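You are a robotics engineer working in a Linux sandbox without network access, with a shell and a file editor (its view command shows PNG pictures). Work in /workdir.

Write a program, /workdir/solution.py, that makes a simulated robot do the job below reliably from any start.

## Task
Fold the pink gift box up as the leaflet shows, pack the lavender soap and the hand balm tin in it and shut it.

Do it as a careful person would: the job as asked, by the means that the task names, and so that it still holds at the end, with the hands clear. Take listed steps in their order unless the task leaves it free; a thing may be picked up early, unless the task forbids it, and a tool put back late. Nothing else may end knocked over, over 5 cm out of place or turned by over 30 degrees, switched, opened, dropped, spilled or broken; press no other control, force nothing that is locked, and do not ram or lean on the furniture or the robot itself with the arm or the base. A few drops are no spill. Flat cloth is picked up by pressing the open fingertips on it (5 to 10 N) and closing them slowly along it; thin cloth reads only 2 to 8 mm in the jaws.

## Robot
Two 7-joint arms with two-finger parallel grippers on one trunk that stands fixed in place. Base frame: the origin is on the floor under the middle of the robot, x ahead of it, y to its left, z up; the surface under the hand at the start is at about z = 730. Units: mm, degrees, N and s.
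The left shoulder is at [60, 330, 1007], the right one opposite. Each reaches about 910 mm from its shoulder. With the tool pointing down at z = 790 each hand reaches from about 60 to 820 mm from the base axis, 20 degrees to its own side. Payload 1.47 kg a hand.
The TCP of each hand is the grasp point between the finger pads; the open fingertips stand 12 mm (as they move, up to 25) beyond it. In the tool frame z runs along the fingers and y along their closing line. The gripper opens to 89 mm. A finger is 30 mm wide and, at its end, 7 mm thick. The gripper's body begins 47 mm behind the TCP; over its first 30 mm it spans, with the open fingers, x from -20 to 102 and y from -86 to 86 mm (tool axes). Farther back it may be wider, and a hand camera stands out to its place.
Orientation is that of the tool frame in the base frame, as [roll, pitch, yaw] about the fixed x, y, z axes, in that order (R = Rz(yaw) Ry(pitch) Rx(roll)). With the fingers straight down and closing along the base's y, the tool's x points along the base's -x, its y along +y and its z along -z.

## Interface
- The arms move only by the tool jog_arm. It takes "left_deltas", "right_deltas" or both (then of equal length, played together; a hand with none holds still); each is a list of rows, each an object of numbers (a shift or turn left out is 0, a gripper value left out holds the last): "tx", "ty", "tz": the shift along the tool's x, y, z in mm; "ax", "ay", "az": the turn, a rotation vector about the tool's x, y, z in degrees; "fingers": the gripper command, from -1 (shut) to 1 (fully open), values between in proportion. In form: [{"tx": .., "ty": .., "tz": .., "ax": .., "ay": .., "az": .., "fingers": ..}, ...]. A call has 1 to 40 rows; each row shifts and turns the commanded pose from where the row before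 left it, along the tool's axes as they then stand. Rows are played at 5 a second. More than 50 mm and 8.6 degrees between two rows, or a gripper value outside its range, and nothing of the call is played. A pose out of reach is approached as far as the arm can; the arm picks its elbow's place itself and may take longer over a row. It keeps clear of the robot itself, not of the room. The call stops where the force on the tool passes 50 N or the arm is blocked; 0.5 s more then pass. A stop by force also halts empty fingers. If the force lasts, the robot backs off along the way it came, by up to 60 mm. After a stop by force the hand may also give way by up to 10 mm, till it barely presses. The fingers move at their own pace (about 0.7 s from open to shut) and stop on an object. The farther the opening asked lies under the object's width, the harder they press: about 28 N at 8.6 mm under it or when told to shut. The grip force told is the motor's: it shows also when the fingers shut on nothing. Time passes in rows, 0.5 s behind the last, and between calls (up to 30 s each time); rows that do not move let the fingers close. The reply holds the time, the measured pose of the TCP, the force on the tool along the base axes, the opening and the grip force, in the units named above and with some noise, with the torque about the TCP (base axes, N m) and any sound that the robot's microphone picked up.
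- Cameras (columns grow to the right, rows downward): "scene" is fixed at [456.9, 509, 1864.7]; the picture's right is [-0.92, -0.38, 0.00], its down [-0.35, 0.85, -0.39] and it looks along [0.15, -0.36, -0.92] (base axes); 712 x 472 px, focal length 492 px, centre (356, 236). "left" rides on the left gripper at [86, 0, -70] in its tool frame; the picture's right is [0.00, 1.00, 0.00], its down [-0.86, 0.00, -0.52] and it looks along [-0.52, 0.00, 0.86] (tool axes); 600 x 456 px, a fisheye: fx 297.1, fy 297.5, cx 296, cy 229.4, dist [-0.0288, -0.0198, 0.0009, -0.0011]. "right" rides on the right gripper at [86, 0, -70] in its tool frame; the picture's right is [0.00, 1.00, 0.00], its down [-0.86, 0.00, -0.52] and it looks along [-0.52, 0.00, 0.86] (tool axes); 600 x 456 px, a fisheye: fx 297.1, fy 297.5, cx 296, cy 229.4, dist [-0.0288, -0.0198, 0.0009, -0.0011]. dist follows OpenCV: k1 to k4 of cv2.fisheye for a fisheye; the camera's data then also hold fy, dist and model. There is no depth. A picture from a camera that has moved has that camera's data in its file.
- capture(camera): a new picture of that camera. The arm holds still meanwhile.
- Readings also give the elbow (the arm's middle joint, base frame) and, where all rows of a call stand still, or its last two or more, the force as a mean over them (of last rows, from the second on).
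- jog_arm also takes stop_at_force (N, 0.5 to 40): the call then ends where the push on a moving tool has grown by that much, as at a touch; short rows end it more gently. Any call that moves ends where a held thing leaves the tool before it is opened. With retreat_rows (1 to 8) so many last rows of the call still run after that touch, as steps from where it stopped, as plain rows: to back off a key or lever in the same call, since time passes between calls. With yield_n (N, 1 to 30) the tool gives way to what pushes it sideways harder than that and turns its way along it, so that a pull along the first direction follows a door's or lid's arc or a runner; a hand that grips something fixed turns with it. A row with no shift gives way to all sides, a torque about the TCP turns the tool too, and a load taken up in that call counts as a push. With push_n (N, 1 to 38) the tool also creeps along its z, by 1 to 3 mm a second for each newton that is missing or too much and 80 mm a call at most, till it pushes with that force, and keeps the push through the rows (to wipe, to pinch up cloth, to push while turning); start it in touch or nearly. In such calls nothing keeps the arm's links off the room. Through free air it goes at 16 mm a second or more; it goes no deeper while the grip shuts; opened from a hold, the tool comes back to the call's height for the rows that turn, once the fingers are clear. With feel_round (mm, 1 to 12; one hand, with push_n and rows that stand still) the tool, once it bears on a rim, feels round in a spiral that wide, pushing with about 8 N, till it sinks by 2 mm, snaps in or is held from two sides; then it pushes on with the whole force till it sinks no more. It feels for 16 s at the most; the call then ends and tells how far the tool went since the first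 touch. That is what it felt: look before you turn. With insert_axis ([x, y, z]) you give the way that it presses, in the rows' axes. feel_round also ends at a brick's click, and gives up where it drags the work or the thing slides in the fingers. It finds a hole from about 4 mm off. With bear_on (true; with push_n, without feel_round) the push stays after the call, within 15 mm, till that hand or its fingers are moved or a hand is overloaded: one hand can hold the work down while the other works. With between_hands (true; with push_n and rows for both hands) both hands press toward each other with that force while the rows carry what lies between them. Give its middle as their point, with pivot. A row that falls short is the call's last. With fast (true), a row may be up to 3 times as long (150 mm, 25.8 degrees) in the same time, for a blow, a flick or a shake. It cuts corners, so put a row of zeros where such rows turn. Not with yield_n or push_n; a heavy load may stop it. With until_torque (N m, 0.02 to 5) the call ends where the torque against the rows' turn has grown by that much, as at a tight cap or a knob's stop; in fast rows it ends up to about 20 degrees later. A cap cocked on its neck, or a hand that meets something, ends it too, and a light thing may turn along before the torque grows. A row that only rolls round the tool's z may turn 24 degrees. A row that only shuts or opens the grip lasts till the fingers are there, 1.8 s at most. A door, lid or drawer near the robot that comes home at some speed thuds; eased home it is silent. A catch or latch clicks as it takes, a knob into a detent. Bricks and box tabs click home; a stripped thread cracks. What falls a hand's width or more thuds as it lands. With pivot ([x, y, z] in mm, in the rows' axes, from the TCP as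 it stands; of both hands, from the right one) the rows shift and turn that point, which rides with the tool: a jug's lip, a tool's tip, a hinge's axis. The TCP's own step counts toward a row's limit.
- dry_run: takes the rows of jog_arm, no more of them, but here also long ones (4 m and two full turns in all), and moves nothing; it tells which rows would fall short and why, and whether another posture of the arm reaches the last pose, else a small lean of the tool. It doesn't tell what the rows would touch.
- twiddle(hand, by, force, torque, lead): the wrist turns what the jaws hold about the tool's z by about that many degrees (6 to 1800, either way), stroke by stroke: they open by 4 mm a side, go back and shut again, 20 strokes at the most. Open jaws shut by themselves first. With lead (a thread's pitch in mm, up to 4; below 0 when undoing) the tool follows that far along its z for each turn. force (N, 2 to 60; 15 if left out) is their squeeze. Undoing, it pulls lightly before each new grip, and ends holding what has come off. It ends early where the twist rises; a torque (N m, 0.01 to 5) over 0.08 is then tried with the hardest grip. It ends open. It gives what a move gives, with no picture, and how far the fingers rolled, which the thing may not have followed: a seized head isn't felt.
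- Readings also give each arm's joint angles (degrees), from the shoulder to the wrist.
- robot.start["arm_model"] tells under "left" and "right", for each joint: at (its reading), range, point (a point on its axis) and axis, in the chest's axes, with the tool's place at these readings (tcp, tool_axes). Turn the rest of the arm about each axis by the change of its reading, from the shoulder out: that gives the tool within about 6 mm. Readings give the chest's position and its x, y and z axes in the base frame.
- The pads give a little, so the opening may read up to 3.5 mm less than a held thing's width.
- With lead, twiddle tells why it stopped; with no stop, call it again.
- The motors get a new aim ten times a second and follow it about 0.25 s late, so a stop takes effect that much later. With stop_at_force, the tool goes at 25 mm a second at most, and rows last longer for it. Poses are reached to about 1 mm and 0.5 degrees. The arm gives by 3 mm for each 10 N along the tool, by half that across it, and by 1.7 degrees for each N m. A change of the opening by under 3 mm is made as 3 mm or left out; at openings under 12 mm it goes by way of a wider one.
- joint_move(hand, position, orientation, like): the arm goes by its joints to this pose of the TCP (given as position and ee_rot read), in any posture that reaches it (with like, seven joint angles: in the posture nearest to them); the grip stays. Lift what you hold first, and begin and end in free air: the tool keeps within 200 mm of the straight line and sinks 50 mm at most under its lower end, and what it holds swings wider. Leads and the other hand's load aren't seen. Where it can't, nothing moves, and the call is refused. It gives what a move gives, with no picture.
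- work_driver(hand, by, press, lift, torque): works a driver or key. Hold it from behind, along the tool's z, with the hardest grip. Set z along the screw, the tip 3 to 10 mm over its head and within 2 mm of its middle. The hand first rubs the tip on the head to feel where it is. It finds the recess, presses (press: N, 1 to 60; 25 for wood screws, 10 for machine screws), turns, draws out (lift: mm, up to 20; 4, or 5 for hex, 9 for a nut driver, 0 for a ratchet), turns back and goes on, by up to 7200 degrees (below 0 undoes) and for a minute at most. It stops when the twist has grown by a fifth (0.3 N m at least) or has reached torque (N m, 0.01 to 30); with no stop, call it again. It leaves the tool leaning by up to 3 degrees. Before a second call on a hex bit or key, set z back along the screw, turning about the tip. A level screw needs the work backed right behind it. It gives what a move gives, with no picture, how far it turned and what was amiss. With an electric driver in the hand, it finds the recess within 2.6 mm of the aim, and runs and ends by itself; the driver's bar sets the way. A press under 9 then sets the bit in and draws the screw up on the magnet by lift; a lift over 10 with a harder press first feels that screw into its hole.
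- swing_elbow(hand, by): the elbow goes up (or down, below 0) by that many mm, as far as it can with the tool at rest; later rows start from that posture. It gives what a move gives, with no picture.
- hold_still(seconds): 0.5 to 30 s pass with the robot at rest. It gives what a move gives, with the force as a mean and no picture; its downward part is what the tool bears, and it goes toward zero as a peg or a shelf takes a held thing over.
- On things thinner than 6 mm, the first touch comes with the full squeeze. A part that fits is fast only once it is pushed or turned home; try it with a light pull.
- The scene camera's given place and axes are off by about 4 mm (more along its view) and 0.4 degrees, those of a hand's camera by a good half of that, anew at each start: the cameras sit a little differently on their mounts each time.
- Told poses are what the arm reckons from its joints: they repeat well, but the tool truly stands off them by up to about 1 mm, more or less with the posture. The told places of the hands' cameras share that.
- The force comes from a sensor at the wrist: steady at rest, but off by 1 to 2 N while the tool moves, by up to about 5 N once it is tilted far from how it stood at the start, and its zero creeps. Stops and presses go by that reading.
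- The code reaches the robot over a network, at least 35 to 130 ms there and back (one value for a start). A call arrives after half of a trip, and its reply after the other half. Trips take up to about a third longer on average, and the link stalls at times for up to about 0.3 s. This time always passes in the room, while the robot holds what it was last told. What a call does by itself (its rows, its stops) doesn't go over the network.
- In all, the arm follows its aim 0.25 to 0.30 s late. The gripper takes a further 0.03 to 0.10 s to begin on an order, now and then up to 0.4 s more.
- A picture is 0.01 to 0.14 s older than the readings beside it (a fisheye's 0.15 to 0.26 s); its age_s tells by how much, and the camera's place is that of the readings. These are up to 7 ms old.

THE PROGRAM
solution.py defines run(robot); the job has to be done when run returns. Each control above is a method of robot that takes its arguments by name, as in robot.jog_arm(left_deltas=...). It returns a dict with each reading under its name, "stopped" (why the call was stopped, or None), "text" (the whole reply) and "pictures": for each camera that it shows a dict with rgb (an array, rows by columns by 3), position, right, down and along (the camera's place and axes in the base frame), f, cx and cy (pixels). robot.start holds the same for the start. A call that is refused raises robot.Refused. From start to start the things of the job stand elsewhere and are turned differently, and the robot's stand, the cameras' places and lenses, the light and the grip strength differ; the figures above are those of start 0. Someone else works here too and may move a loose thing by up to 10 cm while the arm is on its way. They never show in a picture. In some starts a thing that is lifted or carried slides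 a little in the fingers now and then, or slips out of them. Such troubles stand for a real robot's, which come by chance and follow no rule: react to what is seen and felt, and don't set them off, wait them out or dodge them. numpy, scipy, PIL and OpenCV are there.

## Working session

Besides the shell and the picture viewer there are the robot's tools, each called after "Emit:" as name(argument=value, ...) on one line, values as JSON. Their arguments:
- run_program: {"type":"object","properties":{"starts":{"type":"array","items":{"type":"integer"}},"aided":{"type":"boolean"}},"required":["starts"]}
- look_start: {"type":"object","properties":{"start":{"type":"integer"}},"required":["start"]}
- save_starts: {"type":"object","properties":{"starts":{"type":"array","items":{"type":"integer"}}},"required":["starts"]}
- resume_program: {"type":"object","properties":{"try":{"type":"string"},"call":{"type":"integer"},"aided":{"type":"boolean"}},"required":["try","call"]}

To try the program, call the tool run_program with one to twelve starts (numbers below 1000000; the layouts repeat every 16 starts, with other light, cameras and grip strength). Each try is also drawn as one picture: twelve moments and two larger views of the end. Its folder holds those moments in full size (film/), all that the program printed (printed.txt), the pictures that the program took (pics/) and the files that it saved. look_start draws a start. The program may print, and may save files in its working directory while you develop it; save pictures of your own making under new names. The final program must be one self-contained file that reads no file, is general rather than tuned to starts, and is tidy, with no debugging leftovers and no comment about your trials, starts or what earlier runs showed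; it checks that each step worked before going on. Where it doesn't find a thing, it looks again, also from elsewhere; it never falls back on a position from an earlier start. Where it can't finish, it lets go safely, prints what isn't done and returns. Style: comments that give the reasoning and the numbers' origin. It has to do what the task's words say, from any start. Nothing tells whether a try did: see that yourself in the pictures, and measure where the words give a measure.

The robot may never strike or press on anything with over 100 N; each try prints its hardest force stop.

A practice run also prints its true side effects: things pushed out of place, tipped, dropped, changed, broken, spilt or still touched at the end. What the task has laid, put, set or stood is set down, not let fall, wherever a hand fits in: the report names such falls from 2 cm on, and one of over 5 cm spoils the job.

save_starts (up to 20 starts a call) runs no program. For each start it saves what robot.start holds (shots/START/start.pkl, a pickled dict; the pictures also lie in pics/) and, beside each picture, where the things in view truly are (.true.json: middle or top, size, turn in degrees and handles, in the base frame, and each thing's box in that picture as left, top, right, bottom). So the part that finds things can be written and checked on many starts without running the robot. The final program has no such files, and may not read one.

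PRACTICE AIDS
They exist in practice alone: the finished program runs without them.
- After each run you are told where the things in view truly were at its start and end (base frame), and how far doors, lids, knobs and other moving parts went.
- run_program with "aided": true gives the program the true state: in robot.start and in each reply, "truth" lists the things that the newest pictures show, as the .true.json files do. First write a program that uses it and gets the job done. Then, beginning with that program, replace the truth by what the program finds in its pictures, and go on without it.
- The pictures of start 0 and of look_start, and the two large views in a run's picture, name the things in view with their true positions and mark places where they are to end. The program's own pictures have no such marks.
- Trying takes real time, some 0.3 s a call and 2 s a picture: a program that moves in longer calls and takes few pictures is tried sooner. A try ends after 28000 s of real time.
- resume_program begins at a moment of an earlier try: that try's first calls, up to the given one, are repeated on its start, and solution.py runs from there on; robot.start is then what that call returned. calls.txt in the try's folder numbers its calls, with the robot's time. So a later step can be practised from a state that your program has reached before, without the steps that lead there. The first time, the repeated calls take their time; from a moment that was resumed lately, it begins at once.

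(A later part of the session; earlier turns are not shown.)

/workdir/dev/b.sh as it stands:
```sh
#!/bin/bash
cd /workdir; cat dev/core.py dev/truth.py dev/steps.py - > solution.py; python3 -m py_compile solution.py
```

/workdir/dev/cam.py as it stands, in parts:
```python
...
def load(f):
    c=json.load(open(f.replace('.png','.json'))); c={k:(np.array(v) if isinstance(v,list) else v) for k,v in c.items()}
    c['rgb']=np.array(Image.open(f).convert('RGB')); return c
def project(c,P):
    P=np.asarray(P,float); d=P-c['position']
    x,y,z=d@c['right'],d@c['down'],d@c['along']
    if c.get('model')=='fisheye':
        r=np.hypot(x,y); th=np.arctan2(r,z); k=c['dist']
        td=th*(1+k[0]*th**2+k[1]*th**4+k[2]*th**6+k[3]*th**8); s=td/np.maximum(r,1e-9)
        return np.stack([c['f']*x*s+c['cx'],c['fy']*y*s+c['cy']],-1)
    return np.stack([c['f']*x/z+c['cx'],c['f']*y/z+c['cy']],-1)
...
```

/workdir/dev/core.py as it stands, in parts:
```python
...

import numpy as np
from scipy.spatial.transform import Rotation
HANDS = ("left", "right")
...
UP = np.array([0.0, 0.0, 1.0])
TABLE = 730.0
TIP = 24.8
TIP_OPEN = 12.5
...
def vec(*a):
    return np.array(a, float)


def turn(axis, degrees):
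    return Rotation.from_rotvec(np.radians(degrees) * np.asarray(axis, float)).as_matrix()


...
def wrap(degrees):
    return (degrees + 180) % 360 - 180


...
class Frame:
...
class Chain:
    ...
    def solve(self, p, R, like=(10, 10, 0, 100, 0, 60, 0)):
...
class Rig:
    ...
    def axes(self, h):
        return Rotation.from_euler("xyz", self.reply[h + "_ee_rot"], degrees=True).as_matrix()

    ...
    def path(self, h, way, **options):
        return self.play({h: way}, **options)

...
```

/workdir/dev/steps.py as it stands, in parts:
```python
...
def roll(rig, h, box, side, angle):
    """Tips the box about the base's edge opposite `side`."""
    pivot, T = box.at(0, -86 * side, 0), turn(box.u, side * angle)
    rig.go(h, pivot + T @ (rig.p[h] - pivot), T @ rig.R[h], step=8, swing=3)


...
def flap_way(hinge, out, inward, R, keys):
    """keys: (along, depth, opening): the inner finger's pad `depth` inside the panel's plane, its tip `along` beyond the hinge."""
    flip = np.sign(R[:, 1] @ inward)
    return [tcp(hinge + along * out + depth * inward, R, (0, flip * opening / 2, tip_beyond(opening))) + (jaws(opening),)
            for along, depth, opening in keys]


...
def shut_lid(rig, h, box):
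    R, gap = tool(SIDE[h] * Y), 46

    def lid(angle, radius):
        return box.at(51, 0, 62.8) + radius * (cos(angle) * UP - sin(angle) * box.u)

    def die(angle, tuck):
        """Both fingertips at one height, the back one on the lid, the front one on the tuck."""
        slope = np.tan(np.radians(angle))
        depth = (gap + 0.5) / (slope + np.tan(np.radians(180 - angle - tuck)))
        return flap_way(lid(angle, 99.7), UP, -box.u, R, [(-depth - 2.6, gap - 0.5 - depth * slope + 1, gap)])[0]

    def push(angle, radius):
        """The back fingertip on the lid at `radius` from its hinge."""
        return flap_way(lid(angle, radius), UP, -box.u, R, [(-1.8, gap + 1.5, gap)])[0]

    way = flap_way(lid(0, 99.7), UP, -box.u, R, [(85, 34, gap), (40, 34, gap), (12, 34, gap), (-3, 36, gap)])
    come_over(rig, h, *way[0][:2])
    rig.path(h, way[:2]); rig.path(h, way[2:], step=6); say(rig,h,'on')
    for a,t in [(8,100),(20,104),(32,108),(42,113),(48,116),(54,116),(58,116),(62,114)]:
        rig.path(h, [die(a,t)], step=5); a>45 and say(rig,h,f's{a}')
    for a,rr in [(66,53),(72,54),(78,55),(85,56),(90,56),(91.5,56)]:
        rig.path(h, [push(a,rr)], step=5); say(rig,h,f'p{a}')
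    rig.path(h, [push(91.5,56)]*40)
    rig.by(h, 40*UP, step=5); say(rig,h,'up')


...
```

Emit:
resume_program(try="041_start0", call=163, aided=true)

```text
start 0: the program ran to its end; ended at 647 s after 234 calls; force stops 0; side effects: none; picture: runs/043_start0/film.png
truly, at the start (base frame, mm): pink gift box middle [594.0, 81.0, 731.0], turned -114.0 degrees; lavender soap middle [651.0, 395.0, 739.0], turned -95.0 degrees; pink gift box inside top [597.0, 79.0, 732.0], turned -114.0 degrees; hand balm tin middle [649.0, -275.0, 739.0], turned -105.0 degrees; pink gift box right inner wall middle [519.0, -86.0, 731.0], turned to -0.0 degrees (shut 90.0, open 0.0); pink gift box right wall top middle [532.0, -56.0, 731.0], turned to -0.0 degrees (shut 90.0, open 0.0); pink gift box right back ear middle [623.0, -49.0, 731.0], turned to 0.0 degrees (shut 90.0, open 0.0); pink gift box right lid wing middle [701.0, -78.0, 731.0], turned to 0.0 degrees (shut 90.0, open 0.0); pink gift box right outer wall middle [546.0, -26.0, 731.0], turned to -0.0 degrees (shut 90.0, open 0.0); pink gift box right front ear middle [477.0, 17.0, 731.0], turned to -0.0 degrees (shut 90.0, open 0.0); pink gift box back wall middle [668.0, 47.0, 731.0], turned to -0.0 degrees (shut 90.0, open 0.0); pink gift box lid middle [742.0, 14.0, 731.0], turned to -0.0 degrees (shut 90.0, open 0.0); pink gift box tuck flap middle [813.0, -18.0, 731.0], turned to -0.0 degrees (shut 90.0, open 0.0); pink gift box front wall middle [519.0, 114.0, 731.0], turned to 0.0 degrees (shut 90.0, open 0.0); pink gift box left lid wing middle [784.0, 105.0, 731.0], turned to 0.0 degrees (shut 90.0, open 0.0); pink gift box left back ear middle [710.0, 144.0, 731.0], turned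 to 0.0 degrees (shut 90.0, open 0.0)
truly, at the end (base frame, mm): pink gift box right wall top middle [559.0, 84.0, 793.0], turned to 87.8 degrees (shut 90.0, open 0.0); pink gift box left wall top middle [559.0, -84.0, 793.0], turned to 88.3 degrees (shut 90.0, open 0.0); pink gift box right lid wing middle [560.0, 78.0, 768.0], turned to 89.4 degrees (shut 90.0, open 0.0); pink gift box left lid wing middle [559.0, -78.0, 768.0], turned to 89.1 degrees (shut 90.0, open 0.0); pink gift box lid middle [559.0, 0.0, 791.0], turned to 90.6 degrees (shut 90.0, open 0.0); pink gift box right outer wall middle [559.0, 86.0, 762.0], turned to 89.6 degrees (shut 90.0, open 0.0); pink gift box right inner wall middle [559.0, 81.0, 763.0], turned to 91.5 degrees (shut 90.0, open 0.0); pink gift box left outer wall middle [559.0, -86.0, 762.0], turned to 89.6 degrees (shut 90.0, open 0.0); pink gift box left inner wall middle [559.0, -81.0, 763.0], turned to 91.0 degrees (shut 90.0, open 0.0); pink gift box back wall middle [509.0, 0.0, 762.0], turned to 91.2 degrees (shut 90.0, open 0.0); pink gift box front wall middle [610.0, 0.0, 762.0], turned to 89.2 degrees (shut 90.0, open 0.0)
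truly, parts that move: pink gift box right inner wall turns from 90 (shut) to 0 (open) degrees: -0 at the start, -0 to 105.4 on the way, 91.5 at the end; pink gift box right wall top turns from 90 (shut) to 0 (open) degrees: -0 at the start, -0.2 to 101.2 on the way, 87.8 at the end; pink gift box right back ear turns from 90 (shut) to 0 (open) degrees: 0 at the start, -8.8 to 152.6 on the way, 89.5 at the end; pink gift box right lid wing turns from 90 (shut) to 0 (open) degrees: 0 at the start, 0 to 157.1 on the way, 89.4 at the end; pink gift box right outer wall turns from 90 (shut) to 0 (open) degrees: -0 at the start, -0 to 90.4 on the way, 89.6 at the end; pink gift box right front ear turns from 90 (shut) to 0 (open) degrees: -0 at the start, -0 to 90 on the way, 89.5 at the end; pink gift box back wall turns from 90 (shut) to 0 (open) degrees: -0 at the start, -0 to 93.2 on the way, 91.2 at the end; pink gift box lid turns from 90 (shut) to 0 (open) degrees: -0 at the start, -1.7 to 90.6 on the way, 90.6 at the end
 42, 20]  rbe=90 rfe=90 riw=105 row=90 rwt=75 box=(559,-1,731,90,0)
open F=[ 0.2 -0.2 -0.3]   rbe=89 rfe=89 riw=97 rwt=82 box=(559,-2,731,90,0)
LOOK side2 426.9 box=(559,-1,731,90,0)
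   SND 434.9 ['heard: click'] ['stopped', 'text', 'time', 'heard', 'truth', 'pictures']
pressed F=[-0.1  0.7 12.3]   bw=88 rbe=90 rfe=90 riw=92 rwt=88 box=(560,-2,731,90,0)
   SND 452.3 ['heard: click'] ['stopped', 'text', 'time', 'heard', 'truth', 'pictures']
pressed F=[-1.4 -0.1 13.5]   bw=89 fw=89 lbe=90 lfe=90 liw=91 lwt=88 box=(557,0,731,90,0)
LOOK rigid 463.5 rbe=89 rfe=89 box=(555,-1,731,90,0)
picked F=[0.1 0.3 0.2] o=46.0 q=[-6, 36, -7, 101, 2, 54, -13]  lbe=89
lifted F=[ 0.2 -0.1 -1.1]   
down [-1.5  2.1  7.8] F=[ 0.1 -0.1  0.3] o=46.0 q=[25, 42, 6, 89, 1, 58, 29] stopped in row 3 (left hand): the force on the tool changed  
let go F=[ 0.1 -0.2  0.1]   
LOOK rigid 488.4 lfe=89
picked F=[-0.1 -0.8  0.1] o=44.4 q=[-6, 36, -7, 100, 2, 54, -13]  
lifted F=[-0.1  0.  -1.3]   
down [ 0.  -0.9  1.3] F=[ 0.   0.1 -0.1] o=44.4 q=[25, 42, 6, 90, 1, 57, 29] stopped in row 7 (right hand): the force on the tool changed 
let go F=[ 0.   0.1 -0.5]   box=(555,-2,731,90,0)
LOOK packed 514.0 
gripped F=[-0.3  1.4 -0.6] o=2.1 q=[4, 40, 16, 102, 52, 39, -116]  fw=90
LOOK held 520.4 
tuck held F=[-0.4 -0.1  0.3] o=2.1 q=[3, 11, 6, 127, 78, 65, -133]  bw=90 lid=1 rfe=90 tf=0
t115 F=[ 0.6 -0.8  3.9] oF=[-1.   2.  -0.2] o=2.1 q=[-6, 57, 10, 88, 72, 105, -30]  bw=89 lid=2 tf=114
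off F=[-0.2 -0.1  0.1]   bw=90 lfe=90 lid=1
w2 F=[0.4 0.9 0.4]   lid=-2 rbe=90 rlw=139 tf=62
w3 F=[0.3 1.  0. ]   lfe=89 lid=-1 rlw=157
off F=[-0.1 -0.4  0. ]   lfe=90 rlw=90
LOOK wing1 570.5 
gripped F=[ 0.4 -0.2  0. ] o=2.1 q=[4, 40, 17, 102, 51, 39, -116]  rlw=95 box=(556,-1,731,90,0)
w2 F=[ 0.2  0.  -0.6]   bw=89 llw=137 lid=-2 rlw=90 box=(555,0,731,89,0)
w3 F=[-1.6 -1.2 -1.1] oF=[1.5 2.1 0.1]   llw=156 lid=-1 rlw=89 box=(556,-1,731,89,0)
off F=[-0.1  1.  -0.8]   llw=88 box=(555,-1,731,89,0)
LOOK wing2 607.8 
on F=[0.3 0.7 0.8]   lid=2 tf=93
s48 F=[1.2 1.3 3.2]   bw=91 lid=47 tf=117
s54 F=[1.3 0.2 3.8]   lid=52 tf=116
s58 F=[1.4 0.8 3.9]   lid=55
s62 F=[1.4 0.4 4.2]   lid=61 tf=115
p66 F=[-1.6  0.2  2. ]   lid=63 tf=113 box=(557,-1,731,90,0)
p72 F=[-1.2  0.8  3.1]   llw=89 lid=68 tf=111 box=(559,0,731,90,0)
p78 F=[-2.  -0.2  5.2]   lid=73 tf=107
p85 F=[-2.3 -0.4  6.7]   lid=80 tf=100
p90 F=[-0.7  0.4  7.3]   lid=84 tf=96
p91.5 F=[-0.5 -0.9  3. ]   fw=89 lid=90 tf=89
up F=[ 0.   0.1 -0.8]   lid=91
LOOK shut 646.9
```

```bash
cd /workdir; cp runs/043_start0/looks.pkl dev/looks0b.pkl; head -32 runs/043_start0/printed.txt | cut -c1-150
python3 - <<'E'
s=open('dev/steps.py').read()
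s=s.replace('''    def push(angle, radius):
        """The back fingertip on the lid at `radius` from its hinge."""
        return flap_way(lid(angle, radius), UP, -box.u, R, [(-1.8, gap + 1.5, gap)])[0]
''','''    def push(angle, opening):
        """The back fingertip on the middle of the lid."""
        return flap_way(lid(angle, 50), UP, -box.u, R, [(-1.8, opening + 1.5, opening)])[0]
''').replace("[(66,53),(72,54),(78,55),(85,56),(90,56),(91.5,56)]","[(66,46),(71,52),(78,52),(84,58),(92,58)]").replace("[push(91.5,56)]*40","[push(92,58)]*40")
open('dev/steps.py','w').write(s)
E
cat > dev/show.py <<'E'
import pickle,sys,numpy as np
from PIL import Image,ImageDraw
def grid(ims,cols,out='/workdir/dev/a.png'):
    w=max(i.width for i in ims);h=max(i.height for i in ims)
    W=Image.new('RGB',(w*cols,h*((len(ims)+cols-1)//cols)))
    for k,i in enumerate(ims): W.paste(i,((k%cols)*w,(k//cols)*h))
    W.save(out)
if __name__=='__main__':
    L=[l for f in sys.argv[1].split(',') for l in pickle.load(open(f,'rb'))]
    print([(i,l['tag']) for i,l in enumerate(L)])
    ims=[]
    for k in sys.argv[2].split(','):
        l=L[int(k[:-1])]; v=[v for v in l['views'] if v['name'][0]==k[-1]][0]
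        im=Image.fromarray(v['rgb']); ImageDraw.Draw(im).text((4,4),k+l['tag'],fill=(0,255,255)); ims.append(im.crop((50,0,550,380)))
    grid(ims,int(sys.argv[3]))
E
python3 dev/show.py dev/looks0a.pkl,dev/looks0b.pkl 0l 1
```

```text
e0 F=[-0.2 -0.3 -0.6]   
e1 F=[-0.8  0.3 -0.6]   bw=92 rbe=66 box=(559,-1,731,90,0)
e2 F=[-0.8  0.4 -0.8]   rbe=138 box=(557,-2,731,90,0)
e3 F=[-0.5 -0.1 -0.5]   bw=93 rbe=152 box=(558,-2,731,90,0)
off F=[-0.5 -0.4 -0.5]   bw=86 rbe=87
LOOK ears1 292.9 tf=1
gripped F=[-0.4 -0.1 -0.3] o=2.1 q=[3, 41, 18, 100, 49, 41, -112]  box=(557,-2,731,90,0)
LOOK held 299.2 
e0 F=[-0.7  1.3 -0.5]   box=(557,-1,731,90,0)
e1 F=[ 0.2  0.2 -1. ]   lfe=67 box=(556,-1,731,90,0)
e2 F=[-0.8 -0.2 -0.6]   lfe=140 box=(557,-1,731,90,0)
e3 F=[-1.   0.2 -0.7]   lfe=150
off F=[-0.3  0.4 -0.5]   lfe=84
e0 F=[ 0.3 -0.7  0. ]   
e1 F=[-1.3 -2.  -0.6]   bw=92 lbe=67 box=(557,-1,732,90,0)
e2 F=[-0.6 -1.7  0. ]   lbe=138 box=(557,-1,731,90,0)
e3 F=[-1.1 -0.7  0. ]   lbe=156 llw=-1
off F=[-0.1  0.3 -0.5]   bw=87 lbe=88 llw=1
LOOK ears2 341.1 
unrolled F=[-0.4  0.3 -0.5]   liw=6 low=13 lwt=7 rfe=85 row=1 box=(557,-1,732,90,0)
raised F=[-0.5 -0.2 -0.6] o=0.0 q=[5, 30, -6, 114, 74, 71, -52]  lfe=87 liw=7 low=64 box=(557,-1,731,90,0)
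155 o=20.7 F=[-0.3  0.6  0.8]   lbe=89 lfe=89 liw=58 low=89 lwt=101 box=(557,-2,731,90,0)
166 o=17.2 F=[0.2 1.7 2.9]   liw=64
pinch F=[-1.7  1.2  5.3] oF=[ 0.  -2.6 -1.6] o=14.7 q=[49, 35, -25, 106, 22, 43, 11]  liw=79 lwt=89 box=(558,-3,731,90,0)
open F=[-0.1  0.  -0.3]   liw=96 low=90 lwt=84 box=(557,-1,731,90,0)
LOOK side1 381.2 liw=95 box=(558,-1,731,90,0)
gripped F=[-0.2  0.3  0.5] o=2.1 q=[3, 41, 17, 100, 50, 41, -113]  box=(559,-1,731,90,0)
LOOK held 388.4 
unrolled F=[-0.2  0.2 -0.5]   liw=94 lwt=85 riw=6 row=12 rwt=7 box=(559,-2,731,90,0)
raised F=[-0.5  0.4 -0.6] o=0.0 q=[-12, 30, 13, 114, 67, 63, -49]  rfe=87 riw=7 row=63 box=(559,-1,731,90,0)
155 o=20.5 F=[-0.1 -0.9  0.4]   rbe=89 rfe=89 riw=60 row=90 rwt=101 box=(558,-1,731,90,0)
166 o=17.7 F=[-1.4 -2.5  3.4] oF=[-0.2  3.  -0.2]   riw=64 row=89 rwt=100 box=(559,0,731,90,0)
[(0, 'survey'), (1, 'cal'), (2, 'cal'), (3, 'prepick'), (4, 'picked'), (5, 'prepick'), (6, 'picked'), (7, 'flat'), (8, 'flat'), (9, 'flat'), (10, 'front'), (11, 'turned'), (12, 'back'), (13, 'held'), (14, 'ears1'), (15, 'held'), (16, 'ears2'), (17, 'side1'), (18, 'held'), (19, 'side2'), (20, 'ears1'), (21, 'held'), (22, 'ears2'), (23, 'side1'), (24, 'held'), (25, 'side2'), (26, 'rigid'), (27, 'prepick'), (28, 'picked'), (29, 'rigid'), (30, 'prepick'), (31, 'picked'), (32, 'packed'), (33, 'held'), (34, 'wing1'), (35, 'wing2'), (36, 'shut')]
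```

```bash
cd /workdir; python3 dev/show.py dev/looks0a.pkl,dev/looks0b.pkl 0l,0r,1l,9r,10l,11r,12l,12r,13r,20l,22r,22l 3 >/dev/null
```

```text
(no output)
```

View /workdir/dev/a.png

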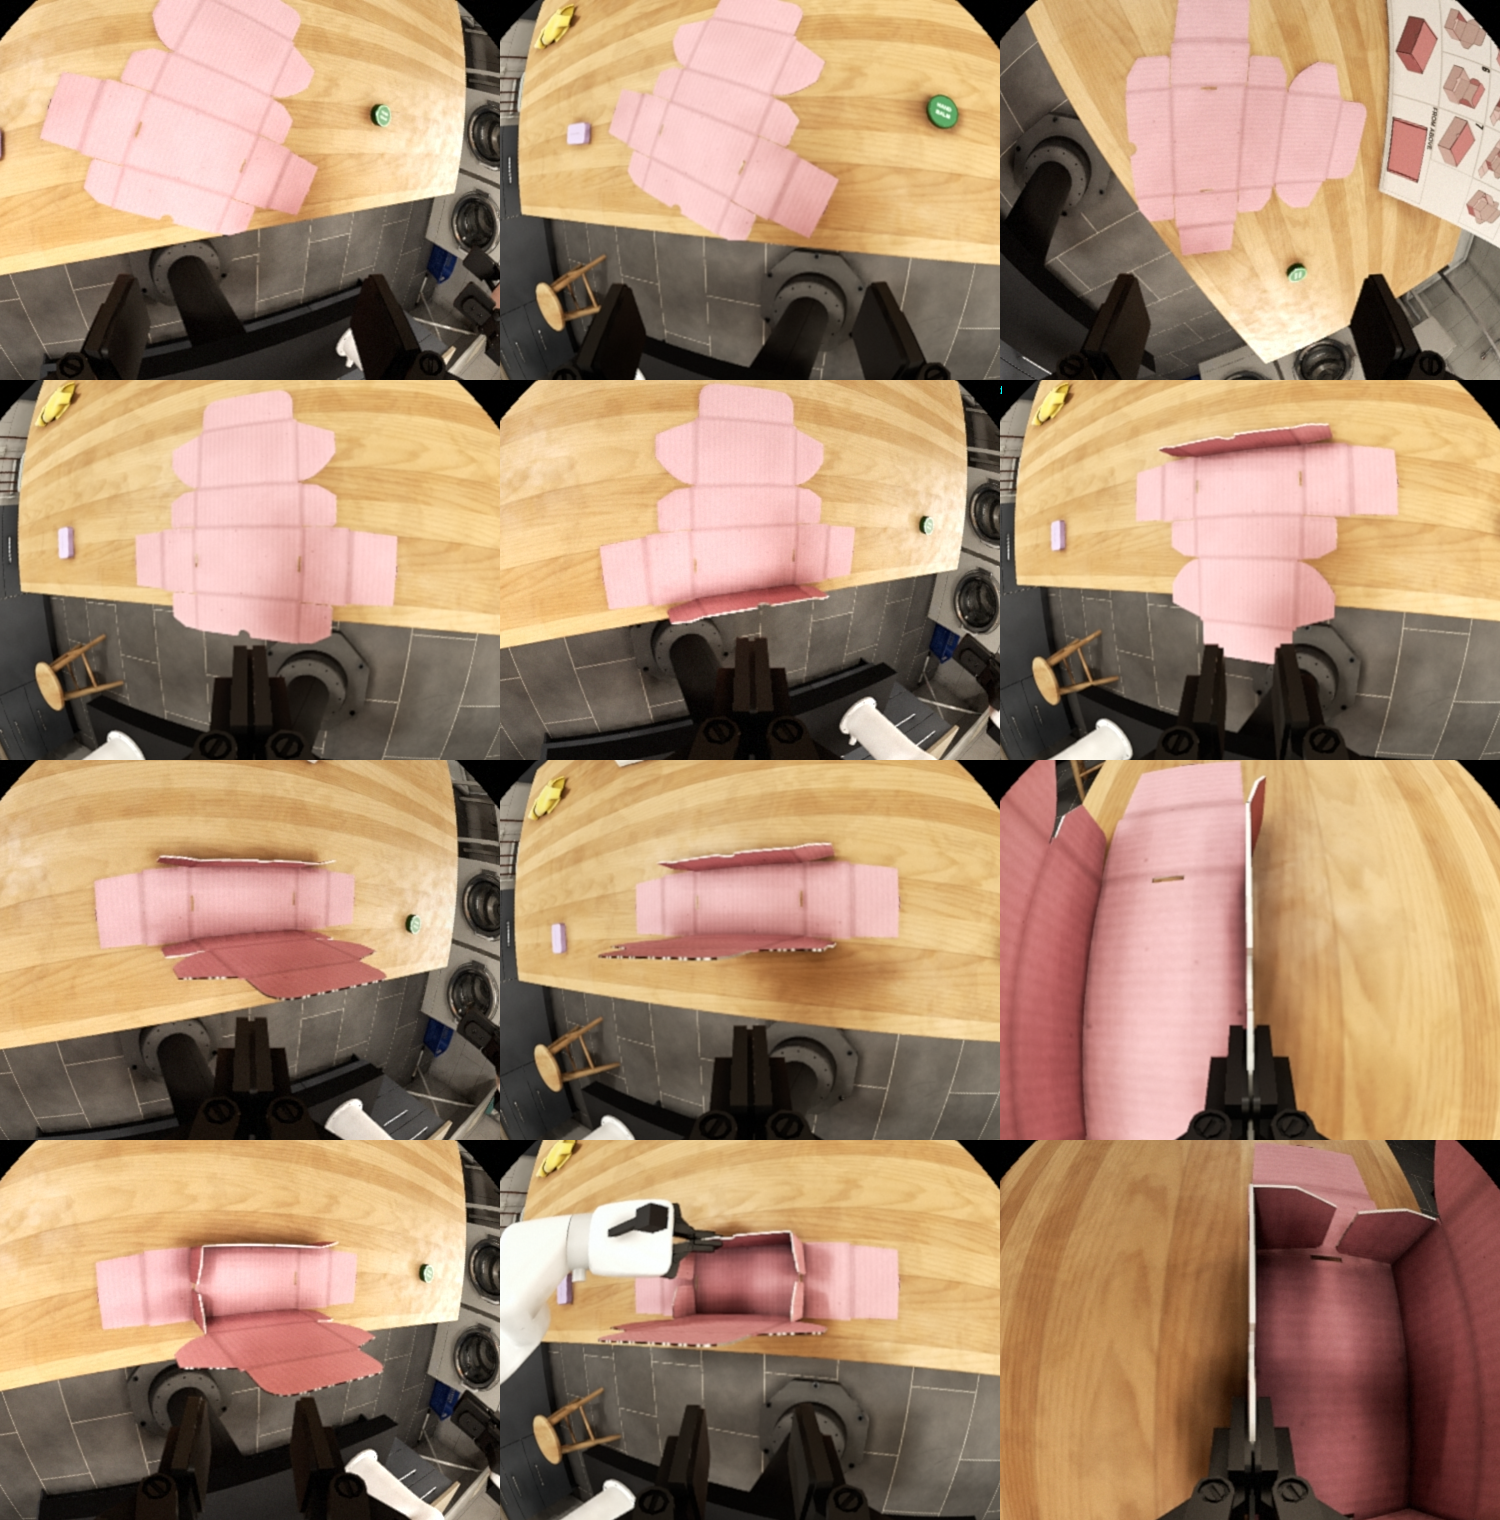

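```bash
cd /workdir; python3 dev/show.py dev/looks0a.pkl,dev/looks0b.pkl 25l,25r,27l,28l,30r,32l,35l,35r,36l 3 >/dev/null
```

```text
(no output)
```

View /workdir/dev/a.png

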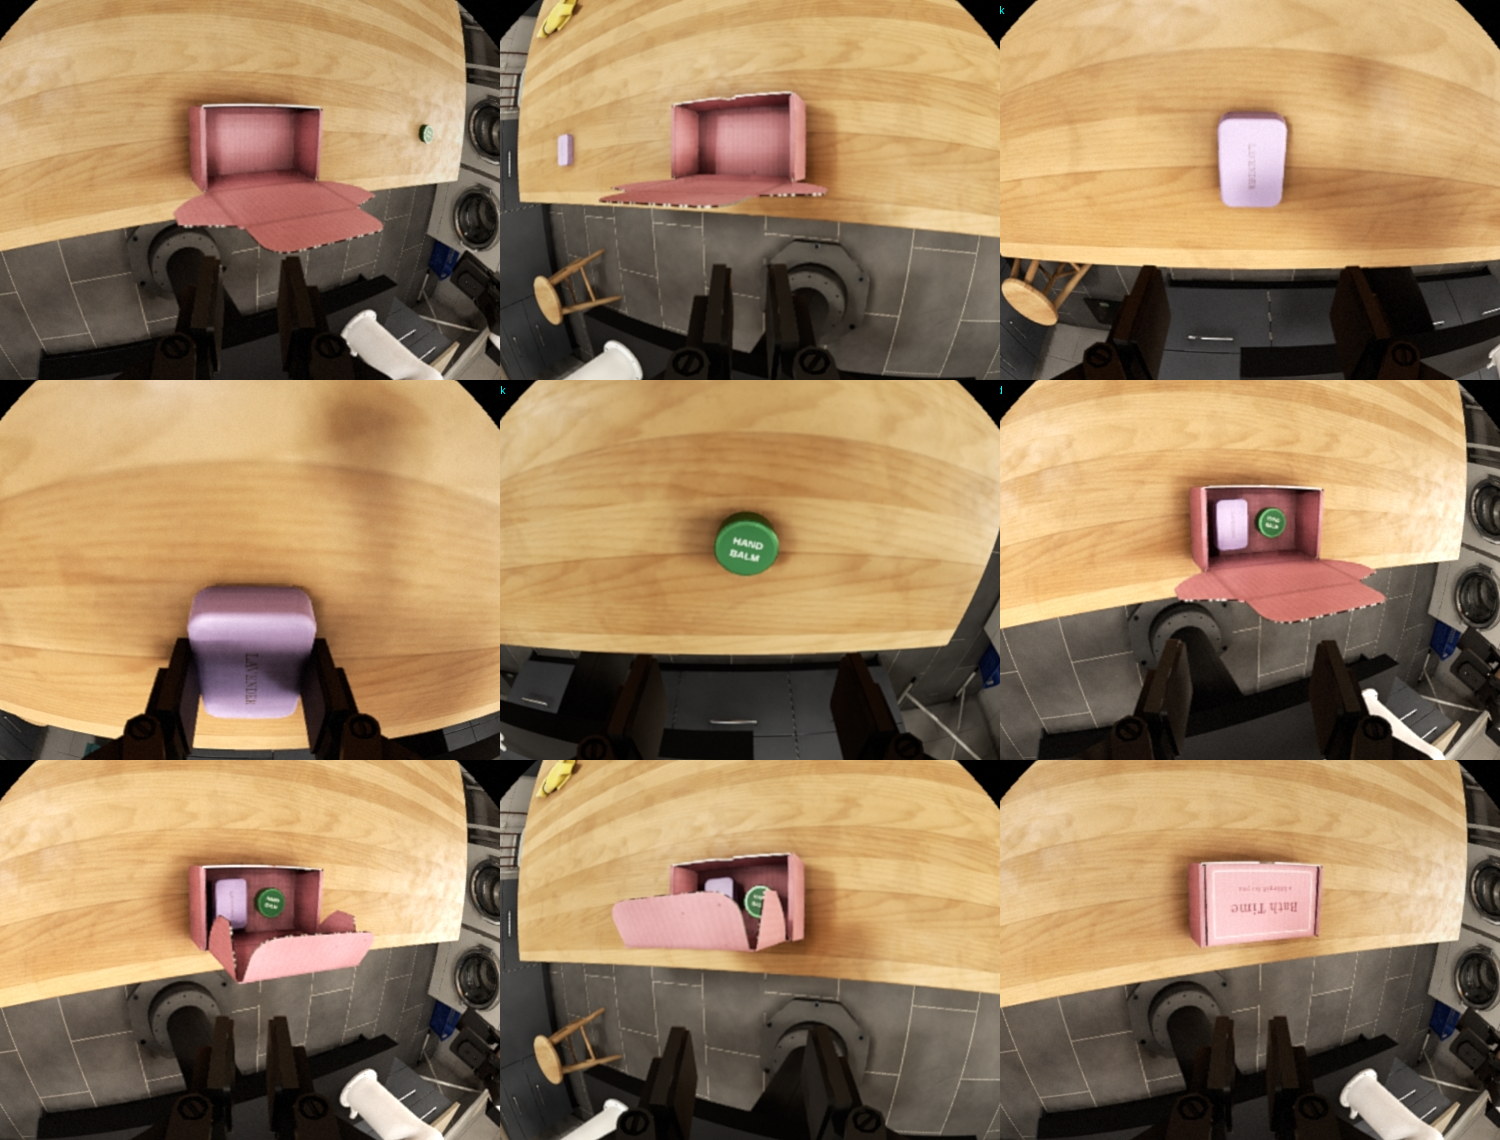

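```bash
cd /workdir; python3 - <<'E'
import sys,json,numpy as np,pickle; sys.path.insert(0,'dev')
from cam import *
s=pickle.load(open('shots/0/start.pkl','rb')); print({k:(v.shape if hasattr(v,'shape') else v) for k,v in s['pictures']['left'].items()})
for s in range(16):
    o={}
    for n in ('scene','left','right'):
        for t in json.load(open(f'shots/{s}/pics/000_{n}.true.json'))['things']: o[t['name']]=t
    line=f'{s:2d}'
    for n in ('right','left','scene'):
        c=load(f'shots/{s}/pics/000_{n}.png'); im=cv2.blur(c['rgb'],(3,3))
        def col(P):
            u,v=project(c,P).round().astype(int)
            return ','.join(f'{x:3d}' for x in im[v,u]) if 0<=u<im.shape[1] and 0<=v<im.shape[0] else '    ---    '
        b=np.array(o['pink gift box']['centre']); k='lavender soap' if n!='right' else 'hand balm tin'
        line+=f" |{col(b)} w {col(np.array(o[k]['centre'])+(70,0,-9))} {k[0]} {col(np.array(o[k]['centre'])+(0,0,9))} m{int(c['rgb'].mean())}"
    print(line)
E
```

```text
{'position': (3,), 'right': (3,), 'down': (3,), 'along': (3,), 'f': 297.1, 'cx': 296.0, 'cy': 229.4, 'fy': 297.5, 'dist': (4,), 'model': 'fisheye', 'age_s': 0.196, 'rgb': (456, 600, 3)}
 0 |248,206,204 w 219,181,116 h 143,186,142 m139 |254,226,225 w  25, 16, 10 l  19, 11,  6 m111 |242,199,196 w 231,198,142 l 228,211,227 m141
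 1 |242,203,215 w 228,200,149 h 107,171,130 m124 |241,204,220 w 236,212,171 l 232,224,253 m120 |197,149,167 w 200,173,138 l 195,187,221 m113
 2 |254,203,210 w 234,189,128 h 172,209,175 m148 |233,186,187 w 213,168,114 l 223,202,224 m128 |215,149,154 w 200,154,115 l 192,164,192 m127
 3 |255,214,221 w 242,210,161 h 128,185,144 m111 |212,176,179 w 198,171,127 l 201,189,208 m101 |228,179,192 w 209,176,133 l 220,210,243 m120
 4 |187,142,140 w 186,155,103 h  95,137, 96 m104 |223,172,168 w 197,145, 85 l 211,191,212 m130 |194,135,132 w 152,104, 61 l 165,142,163 m113
 5 |247,211,222 w 236,207,159 h 145,197,161 m131 |255,242,251 w  26, 18, 11 l  23, 15, 11 m128 |234,181,188 w 217,176,130 l 220,179,132 m128
 6 |230,176,173 w 214,171,111 h 121,168,124 m123 |    ---     w 226,198,154 l 225,213,227 m120 |209,166,166 w 221,200,152 l 217,211,226 m135
 7 |245,208,220 w 225,193,142 h 127,180,144 m123 |231,186,186 w 215,175,123 l 219,198,214 m129 |233,175,178 w 219,174,123 l 244,232,226 m143
 8 |254,215,213 w 253,219,158 h 162,216,167 m148 |254,212,217 w 241,208,153 l 235,221,242 m153 |239,182,183 w 250,246,239 l 255,255,255 m134
 9 |233,198,202 w 211,177,121 h 111,158,121 m128 |254,235,246 w 251,215,158 l 254,247,254 m123 |254,220,220 w 250,210,156 l 248,231,246 m156
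10 |228,196,201 w 224,198,156 h 142,186,152 m122 |251,213,214 w 210,166,107 l 238,222,241 m139 |255,200,198 w 215,162,107 l 250,224,236 m165
11 |252,251,253 w  19, 15, 13 h  12, 14, 15 m123 |255,232,244 w 249,226,181 l 254,252,254 m142 |230,197,210 w 217,198,158 l 231,230,253 m129
12 |255,214,208 w 252,208,138 h 129,183,127 m124 |254,205,201 w 229,175,109 l 252,230,247 m121 |185,133,133 w 156,111, 68 l 190,175,197 m102
13 |255,226,225 w 248,212,147 h 115,179,122 m156 |237,197,195 w 226,189,135 l 233,212,226 m133 |241,184,183 w 231,187,132 l 235,211,227 m121
14 |237,207,213 w 222,190,130 h 131,180,143 m152 |231,197,198 w  18,  9,  5 l   9,  6,  8 m102 |252,219,221 w 239,217,166 l 244,240,252 m160
15 |254,215,220 w 226,185,123 h 144,197,156 m142 |228,192,195 w 215,185,141 l 213,200,218 m125 |247,191,196 w 224,184,134 l 228,209,234 m140
```

```bash
cd /workdir; cat > dev/sight.py <<'E'


def rectangle(u0, u1, v0, v1):
    return [(u0, v0), (u1, v0), (u1, v1), (u0, v1)]


def make_blank():
    panels = {"base": (None, None, rectangle(-51, 51, -85.8, 85.8)),
              "front": ("base", (-51, 0), rectangle(-51, -112, -83.4, 83.4)),
              "back": ("base", (51, 0), rectangle(51, 113, -83.4, 83.4)),
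              "lid": ("back", (113, 0), rectangle(113, 212.7, -77.5, 77.5)),
              "tuck": ("lid", (212.7, 0), [(212.7, -74), (250, -74), (264, -68), (270, -54), (270, 54), (264, 68), (250, 74), (212.7, 74)])}
    ear = [(53, 83.4), (111, 83.4), (109, 105), (94, 130.5), (53, 130.5)]
    for side in (1, -1):
        for name, parent, crease, outline in (
                ("front ear", "front", 83.4, [(-u, v) for u, v in ear]),
                ("back ear", "back", 83.4, ear),
                ("wing", "lid", 77.5, [(116, 77.5), (210, 77.5), (190, 132), (158, 132), (140, 120), (125, 100)]),
                ("outer", "base", 85.8, rectangle(-51, 51, 85.8, 148)),
                ("top", ("outer", side), 148, rectangle(-51, 51, 148, 152.7)),
                ("inner", ("top", side), 152.7, [(-49, 152.7), (49, 152.7), (46, 213), (-46, 213)])):
            panels[name, side] = parent, (0, side * crease), [(u, side * v) for u, v in outline]
    return panels


BLANK = make_blank()


def trace(outline, spacing):
    """Points along a closed outline, and the outline's direction at each."""
    points, along = [], []
    for a, b in zip(np.array(outline, float), np.roll(outline, -1, 0)):
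        length = np.linalg.norm(b - a)
        n = max(1, round(length / spacing))
        points += [a + (b - a) * k / n for k in range(n)]
        along += [(b - a) / length] * n
    return np.array(points), np.array(along)


RIMS = {name: trace(panel[2], 5) for name, panel in BLANK.items()}


def placements(angles):
    """For each panel the turn and shift that take it from the flat blank to its place in the box's frame."""
    placed = {"base": (np.eye(3), vec(0, 0, CARD / 2))}
    for name, (parent, crease, _) in list(BLANK.items())[1:]:
        R, t = placed[parent]
        c = vec(*crease, 0)
        fold = turn(np.cross(c / np.linalg.norm(c), UP), angles[name])
        placed[name] = R @ fold, t + R @ (c - fold @ c)
    return placed


def rim(box, angles, ahead=0.0):
    """The panels' outlines in the base frame, as one list of points, each moved `ahead` mm along its outline."""
    local = [(RIMS[name][0] + ahead * RIMS[name][1]) @ R[:, :2].T + t for name, (R, t) in placements(angles).items()]
    return box.o + np.vstack(local) @ np.array([box.u, box.v, UP])


CUTS = np.cumsum([len(points) for points, _ in RIMS.values()])[:-1]


def sample(image, pixels, outside=0.0):
    return map_coordinates(image, [pixels[..., 1], pixels[..., 0]], order=1, cval=outside)


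class View:
    def __init__(self, picture, hand, mount):
        self.hand, self.mount, self.origin = hand, mount, np.array(picture["position"], float)
        self.axes = np.array([picture[k] for k in ("right", "down", "along")], float)
        self.focal, self.centre, self.dist = vec(picture["f"], picture["fy"]), vec(picture["cx"], picture["cy"]), picture["dist"]
        self.r, self.g, self.b = r, g, b = cv2.GaussianBlur(np.float32(picture["rgb"]) + 8, (0, 0), 0.7).transpose(2, 0, 1)
        red, yellow = np.log(r / g), np.log(g / b)
        woody = (yellow > 0.16) & (red > 0.03) & (red < yellow + 0.05) & (r > 110)
        tint = red - yellow - (np.median((red - yellow)[woody]) if woody.sum() > 500 else -0.17)
        self.pink = tint * g
        self.wood = np.float32((tint < 0.11) & (yellow > 0.12) & (red > 0) & (r > 80))
        self.card = np.clip(np.minimum((tint - 0.11) / 0.06, np.maximum((tint - 0.28) / 0.06, (r - 205) / 30)), -1, 1) * (r > 50)

    def project(self, points, mount=None):
        mount = self.mount[self.hand] if mount is None else mount
        p = ((points - self.origin) @ self.axes.T - mount[:3]) @ turn(mount[3:], 1)
        off = np.hypot(p[..., 0], p[..., 1]) + 1e-9
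        theta = np.minimum(np.arctan2(off, p[..., 2]), 1.5)
        radius = theta * np.polyval([*self.dist[::-1], 1], theta ** 2)
        return p[..., :2] * (radius / off)[..., None] * self.focal + self.centre

    def silhouette(self, pixels):
        """The panels filled in, at twice the picture's resolution."""
        canvas = np.zeros(np.multiply(self.card.shape, 2), np.uint8)
        for outline in np.split(pixels, CUTS):
            cv2.fillPoly(canvas, [np.int32(np.round(outline * 16))], 1, shift=3)
        return canvas

    def match_edges(self, box, angles, reach):
        """Rim points on the silhouette that the picture could show, their outward normals, and where it does show them."""
        pixels = self.project(rim(box, angles))
        canvas = np.float32(self.silhouette(pixels))
        normal = (self.project(rim(box, angles, 1.0)) - pixels)[:, ::-1] * (1, -1)
        normal /= np.linalg.norm(normal, axis=1, keepdims=True) + 1e-9
        sign = np.round(sample(canvas, 2 * (pixels - normal), 1) - sample(canvas, 2 * (pixels + normal), 1))
        normal *= sign[:, None]
        clear = (sign != 0) & (sample(canvas, 2 * (pixels + 4 * normal), 1) < 0.5) & (sample(canvas, 2 * (pixels - 3 * normal)) > 0.5)
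        lit = np.minimum(*(sample(self.r, pixels + k * normal) for k in (-4, 4))) > 50
        index = np.flatnonzero(clear & lit)
        steps = np.arange(-reach - 3, reach + 3.1, 0.5)
        line = pixels[index, None] + steps[:, None] * normal[index, None]
        card, pink = sample(self.card, line), sample(self.pink, line)
        drop = np.maximum(pink[:, 4:-8] - pink[:, 8:-4], 0) * ((card[:, :-12] > 0.3) & (card[:, 12:] < -0.3))
        near = np.abs(steps[6:-6] - steps[6:-6][np.argmax(drop / (1 + np.abs(steps[6:-6]) / reach), 1), None]) <= 1
        weight = drop ** 2 * near
        offset = (weight @ steps[6:-6]) / (weight.sum(1) + 1e-9)
        return index, normal[index], pixels[index] + offset[:, None] * normal[index], drop.max(1, initial=0) > 8


def fit(views, box, angles, free, mounts=()):
    """Pose of the box, the angles named in `free` and the mounts of the hands named in `mounts`, by the silhouette's edges."""
    def unpack(x):
        return (Frame(*x[:3]), {**angles, **dict(zip(free, x[3:]))},
                dict(zip(mounts, x[3 + len(free):].reshape(-1, 6))))

    x = prior = np.r_[box.o[:2], box.yaw, [angles[name] for name in free], np.zeros(6 * len(mounts))]
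    spread = np.r_[100, 100, 30, [10] * len(free), [2.5, 2.5, 2.5, 0.25, 0.25, 0.25] * len(mounts)]
    for reach in (14, 8, 5, 3, 3):
        matches = [view.match_edges(*unpack(x)[:2], reach) for view in views]

        def misses(x):
            frame, bends, mount = unpack(x)
            points = rim(frame, bends)
            return np.concatenate([((view.project(points[i], mount.get(view.hand)) - q) * n).sum(1)[found]
                                   for view, (i, n, q, found) in zip(views, matches)])

        miss = misses(x)
        slope = np.transpose([(misses(x + 0.01 * e) - miss) / 0.01 for e in np.eye(len(x))])
        step = np.zeros(len(x))
        for _ in range(6):
            weighted = slope.T / 9 / (1 + ((miss + slope @ step) / (reach / 4)) ** 2)
            step = -np.linalg.solve(weighted @ slope + np.diag(spread ** -2.0), weighted @ miss + (x - prior) / spread ** 2)
        x = x + step
        for view in views:
            view.mount.update(unpack(x)[2])
    agreed = np.sum(np.abs(misses(x)) < 1.5)
    return *unpack(x)[:2], agreed / max(60, sum(len(m[0]) for m in matches))


def search(views, angles, xs, ys, yaws):
    """The pose among these at which most of the panels' area falls on card."""
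    points = rim(Frame(0, 0, 0), angles)
    points = np.vstack([0.85 * p[::6] + 0.15 * p.mean(0) for p in np.split(points, CUTS)])
    cards = [cv2.GaussianBlur(np.clip(view.pink / 40 - 1, -1, 1) * (view.r > 50), (0, 0), 3) for view in views]
    shifts = np.array([(x, y, 0) for x in xs for y in ys], float)
    scores = [sum(sample(card, view.project(shifts[:, None] + points @ turn(UP, yaw).T)).sum(1) for view, card in zip(views, cards))
              for yaw in yaws]
    k, i = np.unravel_index(np.argmax(scores), np.shape(scores))
    return Frame(*shifts[i, :2], yaws[k])
E
sed -i 's/^import numpy as np$/import cv2\nimport numpy as np\nfrom scipy.ndimage import map_coordinates/; s/^TIP = 24.8/CARD = 1.6\nTIP = 24.8/' dev/core.py
cat > dev/b.sh <<'E'
#!/bin/bash
cd /workdir; cat dev/core.py dev/sight.py dev/truth.py dev/steps.py - > solution.py; python3 -m py_compile solution.py
E
cat > dev/vt.py <<'E'
import pickle,sys,time
exec(open('/workdir/dev/core.py').read()+open('/workdir/dev/sight.py').read())
np.set_printoptions(precision=2,suppress=True,linewidth=200)
sys.path.insert(0,'/workdir/dev')
from show import grid,Image
NM={'front wall':'front','back wall':'back','lid':'lid','tuck flap':'tuck'}
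for s,n in ((1,'left'),(-1,'right')):
    for a,b in (('front ear','front ear'),('back ear','back ear'),('lid wing','wing'),('outer wall','outer'),('wall top','top'),('inner wall','inner')): NM[f'{n} {a}']=(b,s)
def load(*fs):
    L=[]
    for f in fs:
        ang={k:0.0 for k in list(BLANK)[1:]} if not L else ang
        for l in pickle.load(open(f,'rb')):
            for n,t in l['truth'].items():
                if 'now' in t: ang[NM[n[14:]]]=t['now']
            l['angles']=dict(ang); l['box']=tb(l['truth']); L.append(l)
    return L
def tb(d):
    if 'pink gift box' not in d: return None
    b=d['pink gift box']; y=np.radians(b['yaw']+90)
    ref={'back wall':(51,0),'front wall':(-51,0),'left outer wall':(0,85.8),'right outer wall':(0,-85.8)}
    A=[(0,0)];Q=[b['centre'][:2]]
    for n,p in ref.items():
        if 'pink gift box '+n in d: A.append(p);Q.append(d['pink gift box '+n]['pivot'][:2])
    A=np.array(A,float)@[1,1j];Q=np.array(Q)@[1,1j]
    k=np.sum((Q-Q.mean())*np.conj(A-A.mean()))+15000*np.exp(1j*y); k/=abs(k); c=Q.mean()-k*A.mean()
    return Frame(c.real,c.imag,np.degrees(np.angle(k)))
def views(l,mount): 
    o=[]
    for v in l['views']:
        if v['name'] in HANDS: w=View(v,v['name'],mount); w.rgb=v['rgb']; o.append(w)
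    return o
def draw(v,box,ang,crop=(100,40,500,320),s=2):
    im=cv2.resize(v.rgb,None,fx=s,fy=s,interpolation=cv2.INTER_CUBIC)
    px=v.project(rim(box,ang)); f=lambda p:tuple(np.int32(np.round((p+.5)*s-.5)))
    for p in px: cv2.circle(im,f(p),0,(0,0,255),-1)
    i,n,q,found=v.match_edges(box,ang,3)
    for k in range(len(i)): cv2.circle(im,f(q[k]),1,(0,255,0) if found[k] and np.linalg.norm(q[k]-px[i[k]])<1.5 else (255,0,0),-1)
    return Image.fromarray(im).crop(tuple(c*s for c in crop))
def err(b,t): return np.r_[(b.o-t.o)[:2],wrap(b.yaw-t.yaw)] if t else None
E
cat > dev/t.py <<'E'
exec(open('/workdir/dev/vt.py').read())
L=load('dev/looks0a.pkl')
mount={h:np.zeros(6) for h in HANDS}
V=[v for l in L[:3] for v in views(l,mount)]; A=L[0]['angles']; T=L[0]['box']
t=time.time(); b=search(V[:2],A,np.arange(400,720,16),np.arange(-240,241,16),np.arange(-180,180,10)); print(err(b,T),time.time()-t)
b=search(V[:2],A,b.o[0]+np.arange(-16,17,4),b.o[1]+np.arange(-16,17,4),b.yaw+np.arange(-8,9,2)); print(err(b,T),time.time()-t)
for v in V:
    f,_,q=fit([v],b,A,[]); print(v.hand,err(f,T),q)
t=time.time(); b,_,q=fit(V,b,A,[],HANDS); print(err(b,T),q,mount,time.time()-t)
for v in V:
    f,_,q=fit([v],b,A,[]); print(v.hand,err(f,T),q)
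pickle.dump(mount,open('dev/mount0.pkl','wb'))
l=L[9]; V=views(l,mount); b,_,q=fit(V,l['box'],A,[]); print(err(b,l['box']),q)
S=3;u,v=np.meshgrid(np.arange(-125,285,1/S),np.arange(-20,225,1/S)); acc=0
for w,s in zip(V,(1,-1)):
    px=w.project(b.o+u[...,None]*b.u+s*v[...,None]*b.v+.8*UP).astype(np.float32)
    acc=acc+cv2.remap(w.rgb,px[...,0],px[...,1],cv2.INTER_CUBIC)/2
im=np.uint8(acc)
for n,p in BLANK.items(): cv2.polylines(im,[np.int32((np.array(p[2])+(125,20))*S)],True,(0,0,255),1)
Image.fromarray(im).save('dev/a.png')
E
python3 dev/t.py
```

```text
[-1.6  -1.    4.24] 1.0135810375213623
[ 2.4  -1.    0.24] 1.0460610389709473
left [ 1.55 -1.79 -0.17] 0.9384057971014492
right [-2.88 -0.18  0.4 ] 0.8648648648648649
left [ 2.42  1.66 -0.27] 0.956953642384106
right [-0.14  1.39  0.17] 0.8827160493827161
left [-0.9  -2.14 -0.21] 0.9532710280373832
right [-2.1  -2.29  0.32] 0.8944099378881988
[-0.12 -0.24  0.01] 0.9427792915531336 {'left': array([-1.32,  1.  ,  1.17, -0.06,  0.01, -0.16]), 'right': array([-0.31, -2.16,  4.15,  0.1 ,  0.11,  0.18])} 0.2197558879852295
left [-0.35 -0.3  -0.04] 0.9494584837545126
right [-0.5  -0.93  0.14] 0.9251700680272109
left [ 0.16  0.35 -0.14] 0.9602649006622517
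right [ 0.04 -0.05  0.02] 0.9444444444444444
left [-0.09 -0.18 -0.05] 0.9323076923076923
right [-0.22 -0.27  0.11] 0.937888198757764
[-0.33 -0.05  0.13] 0.9450726978998385
```

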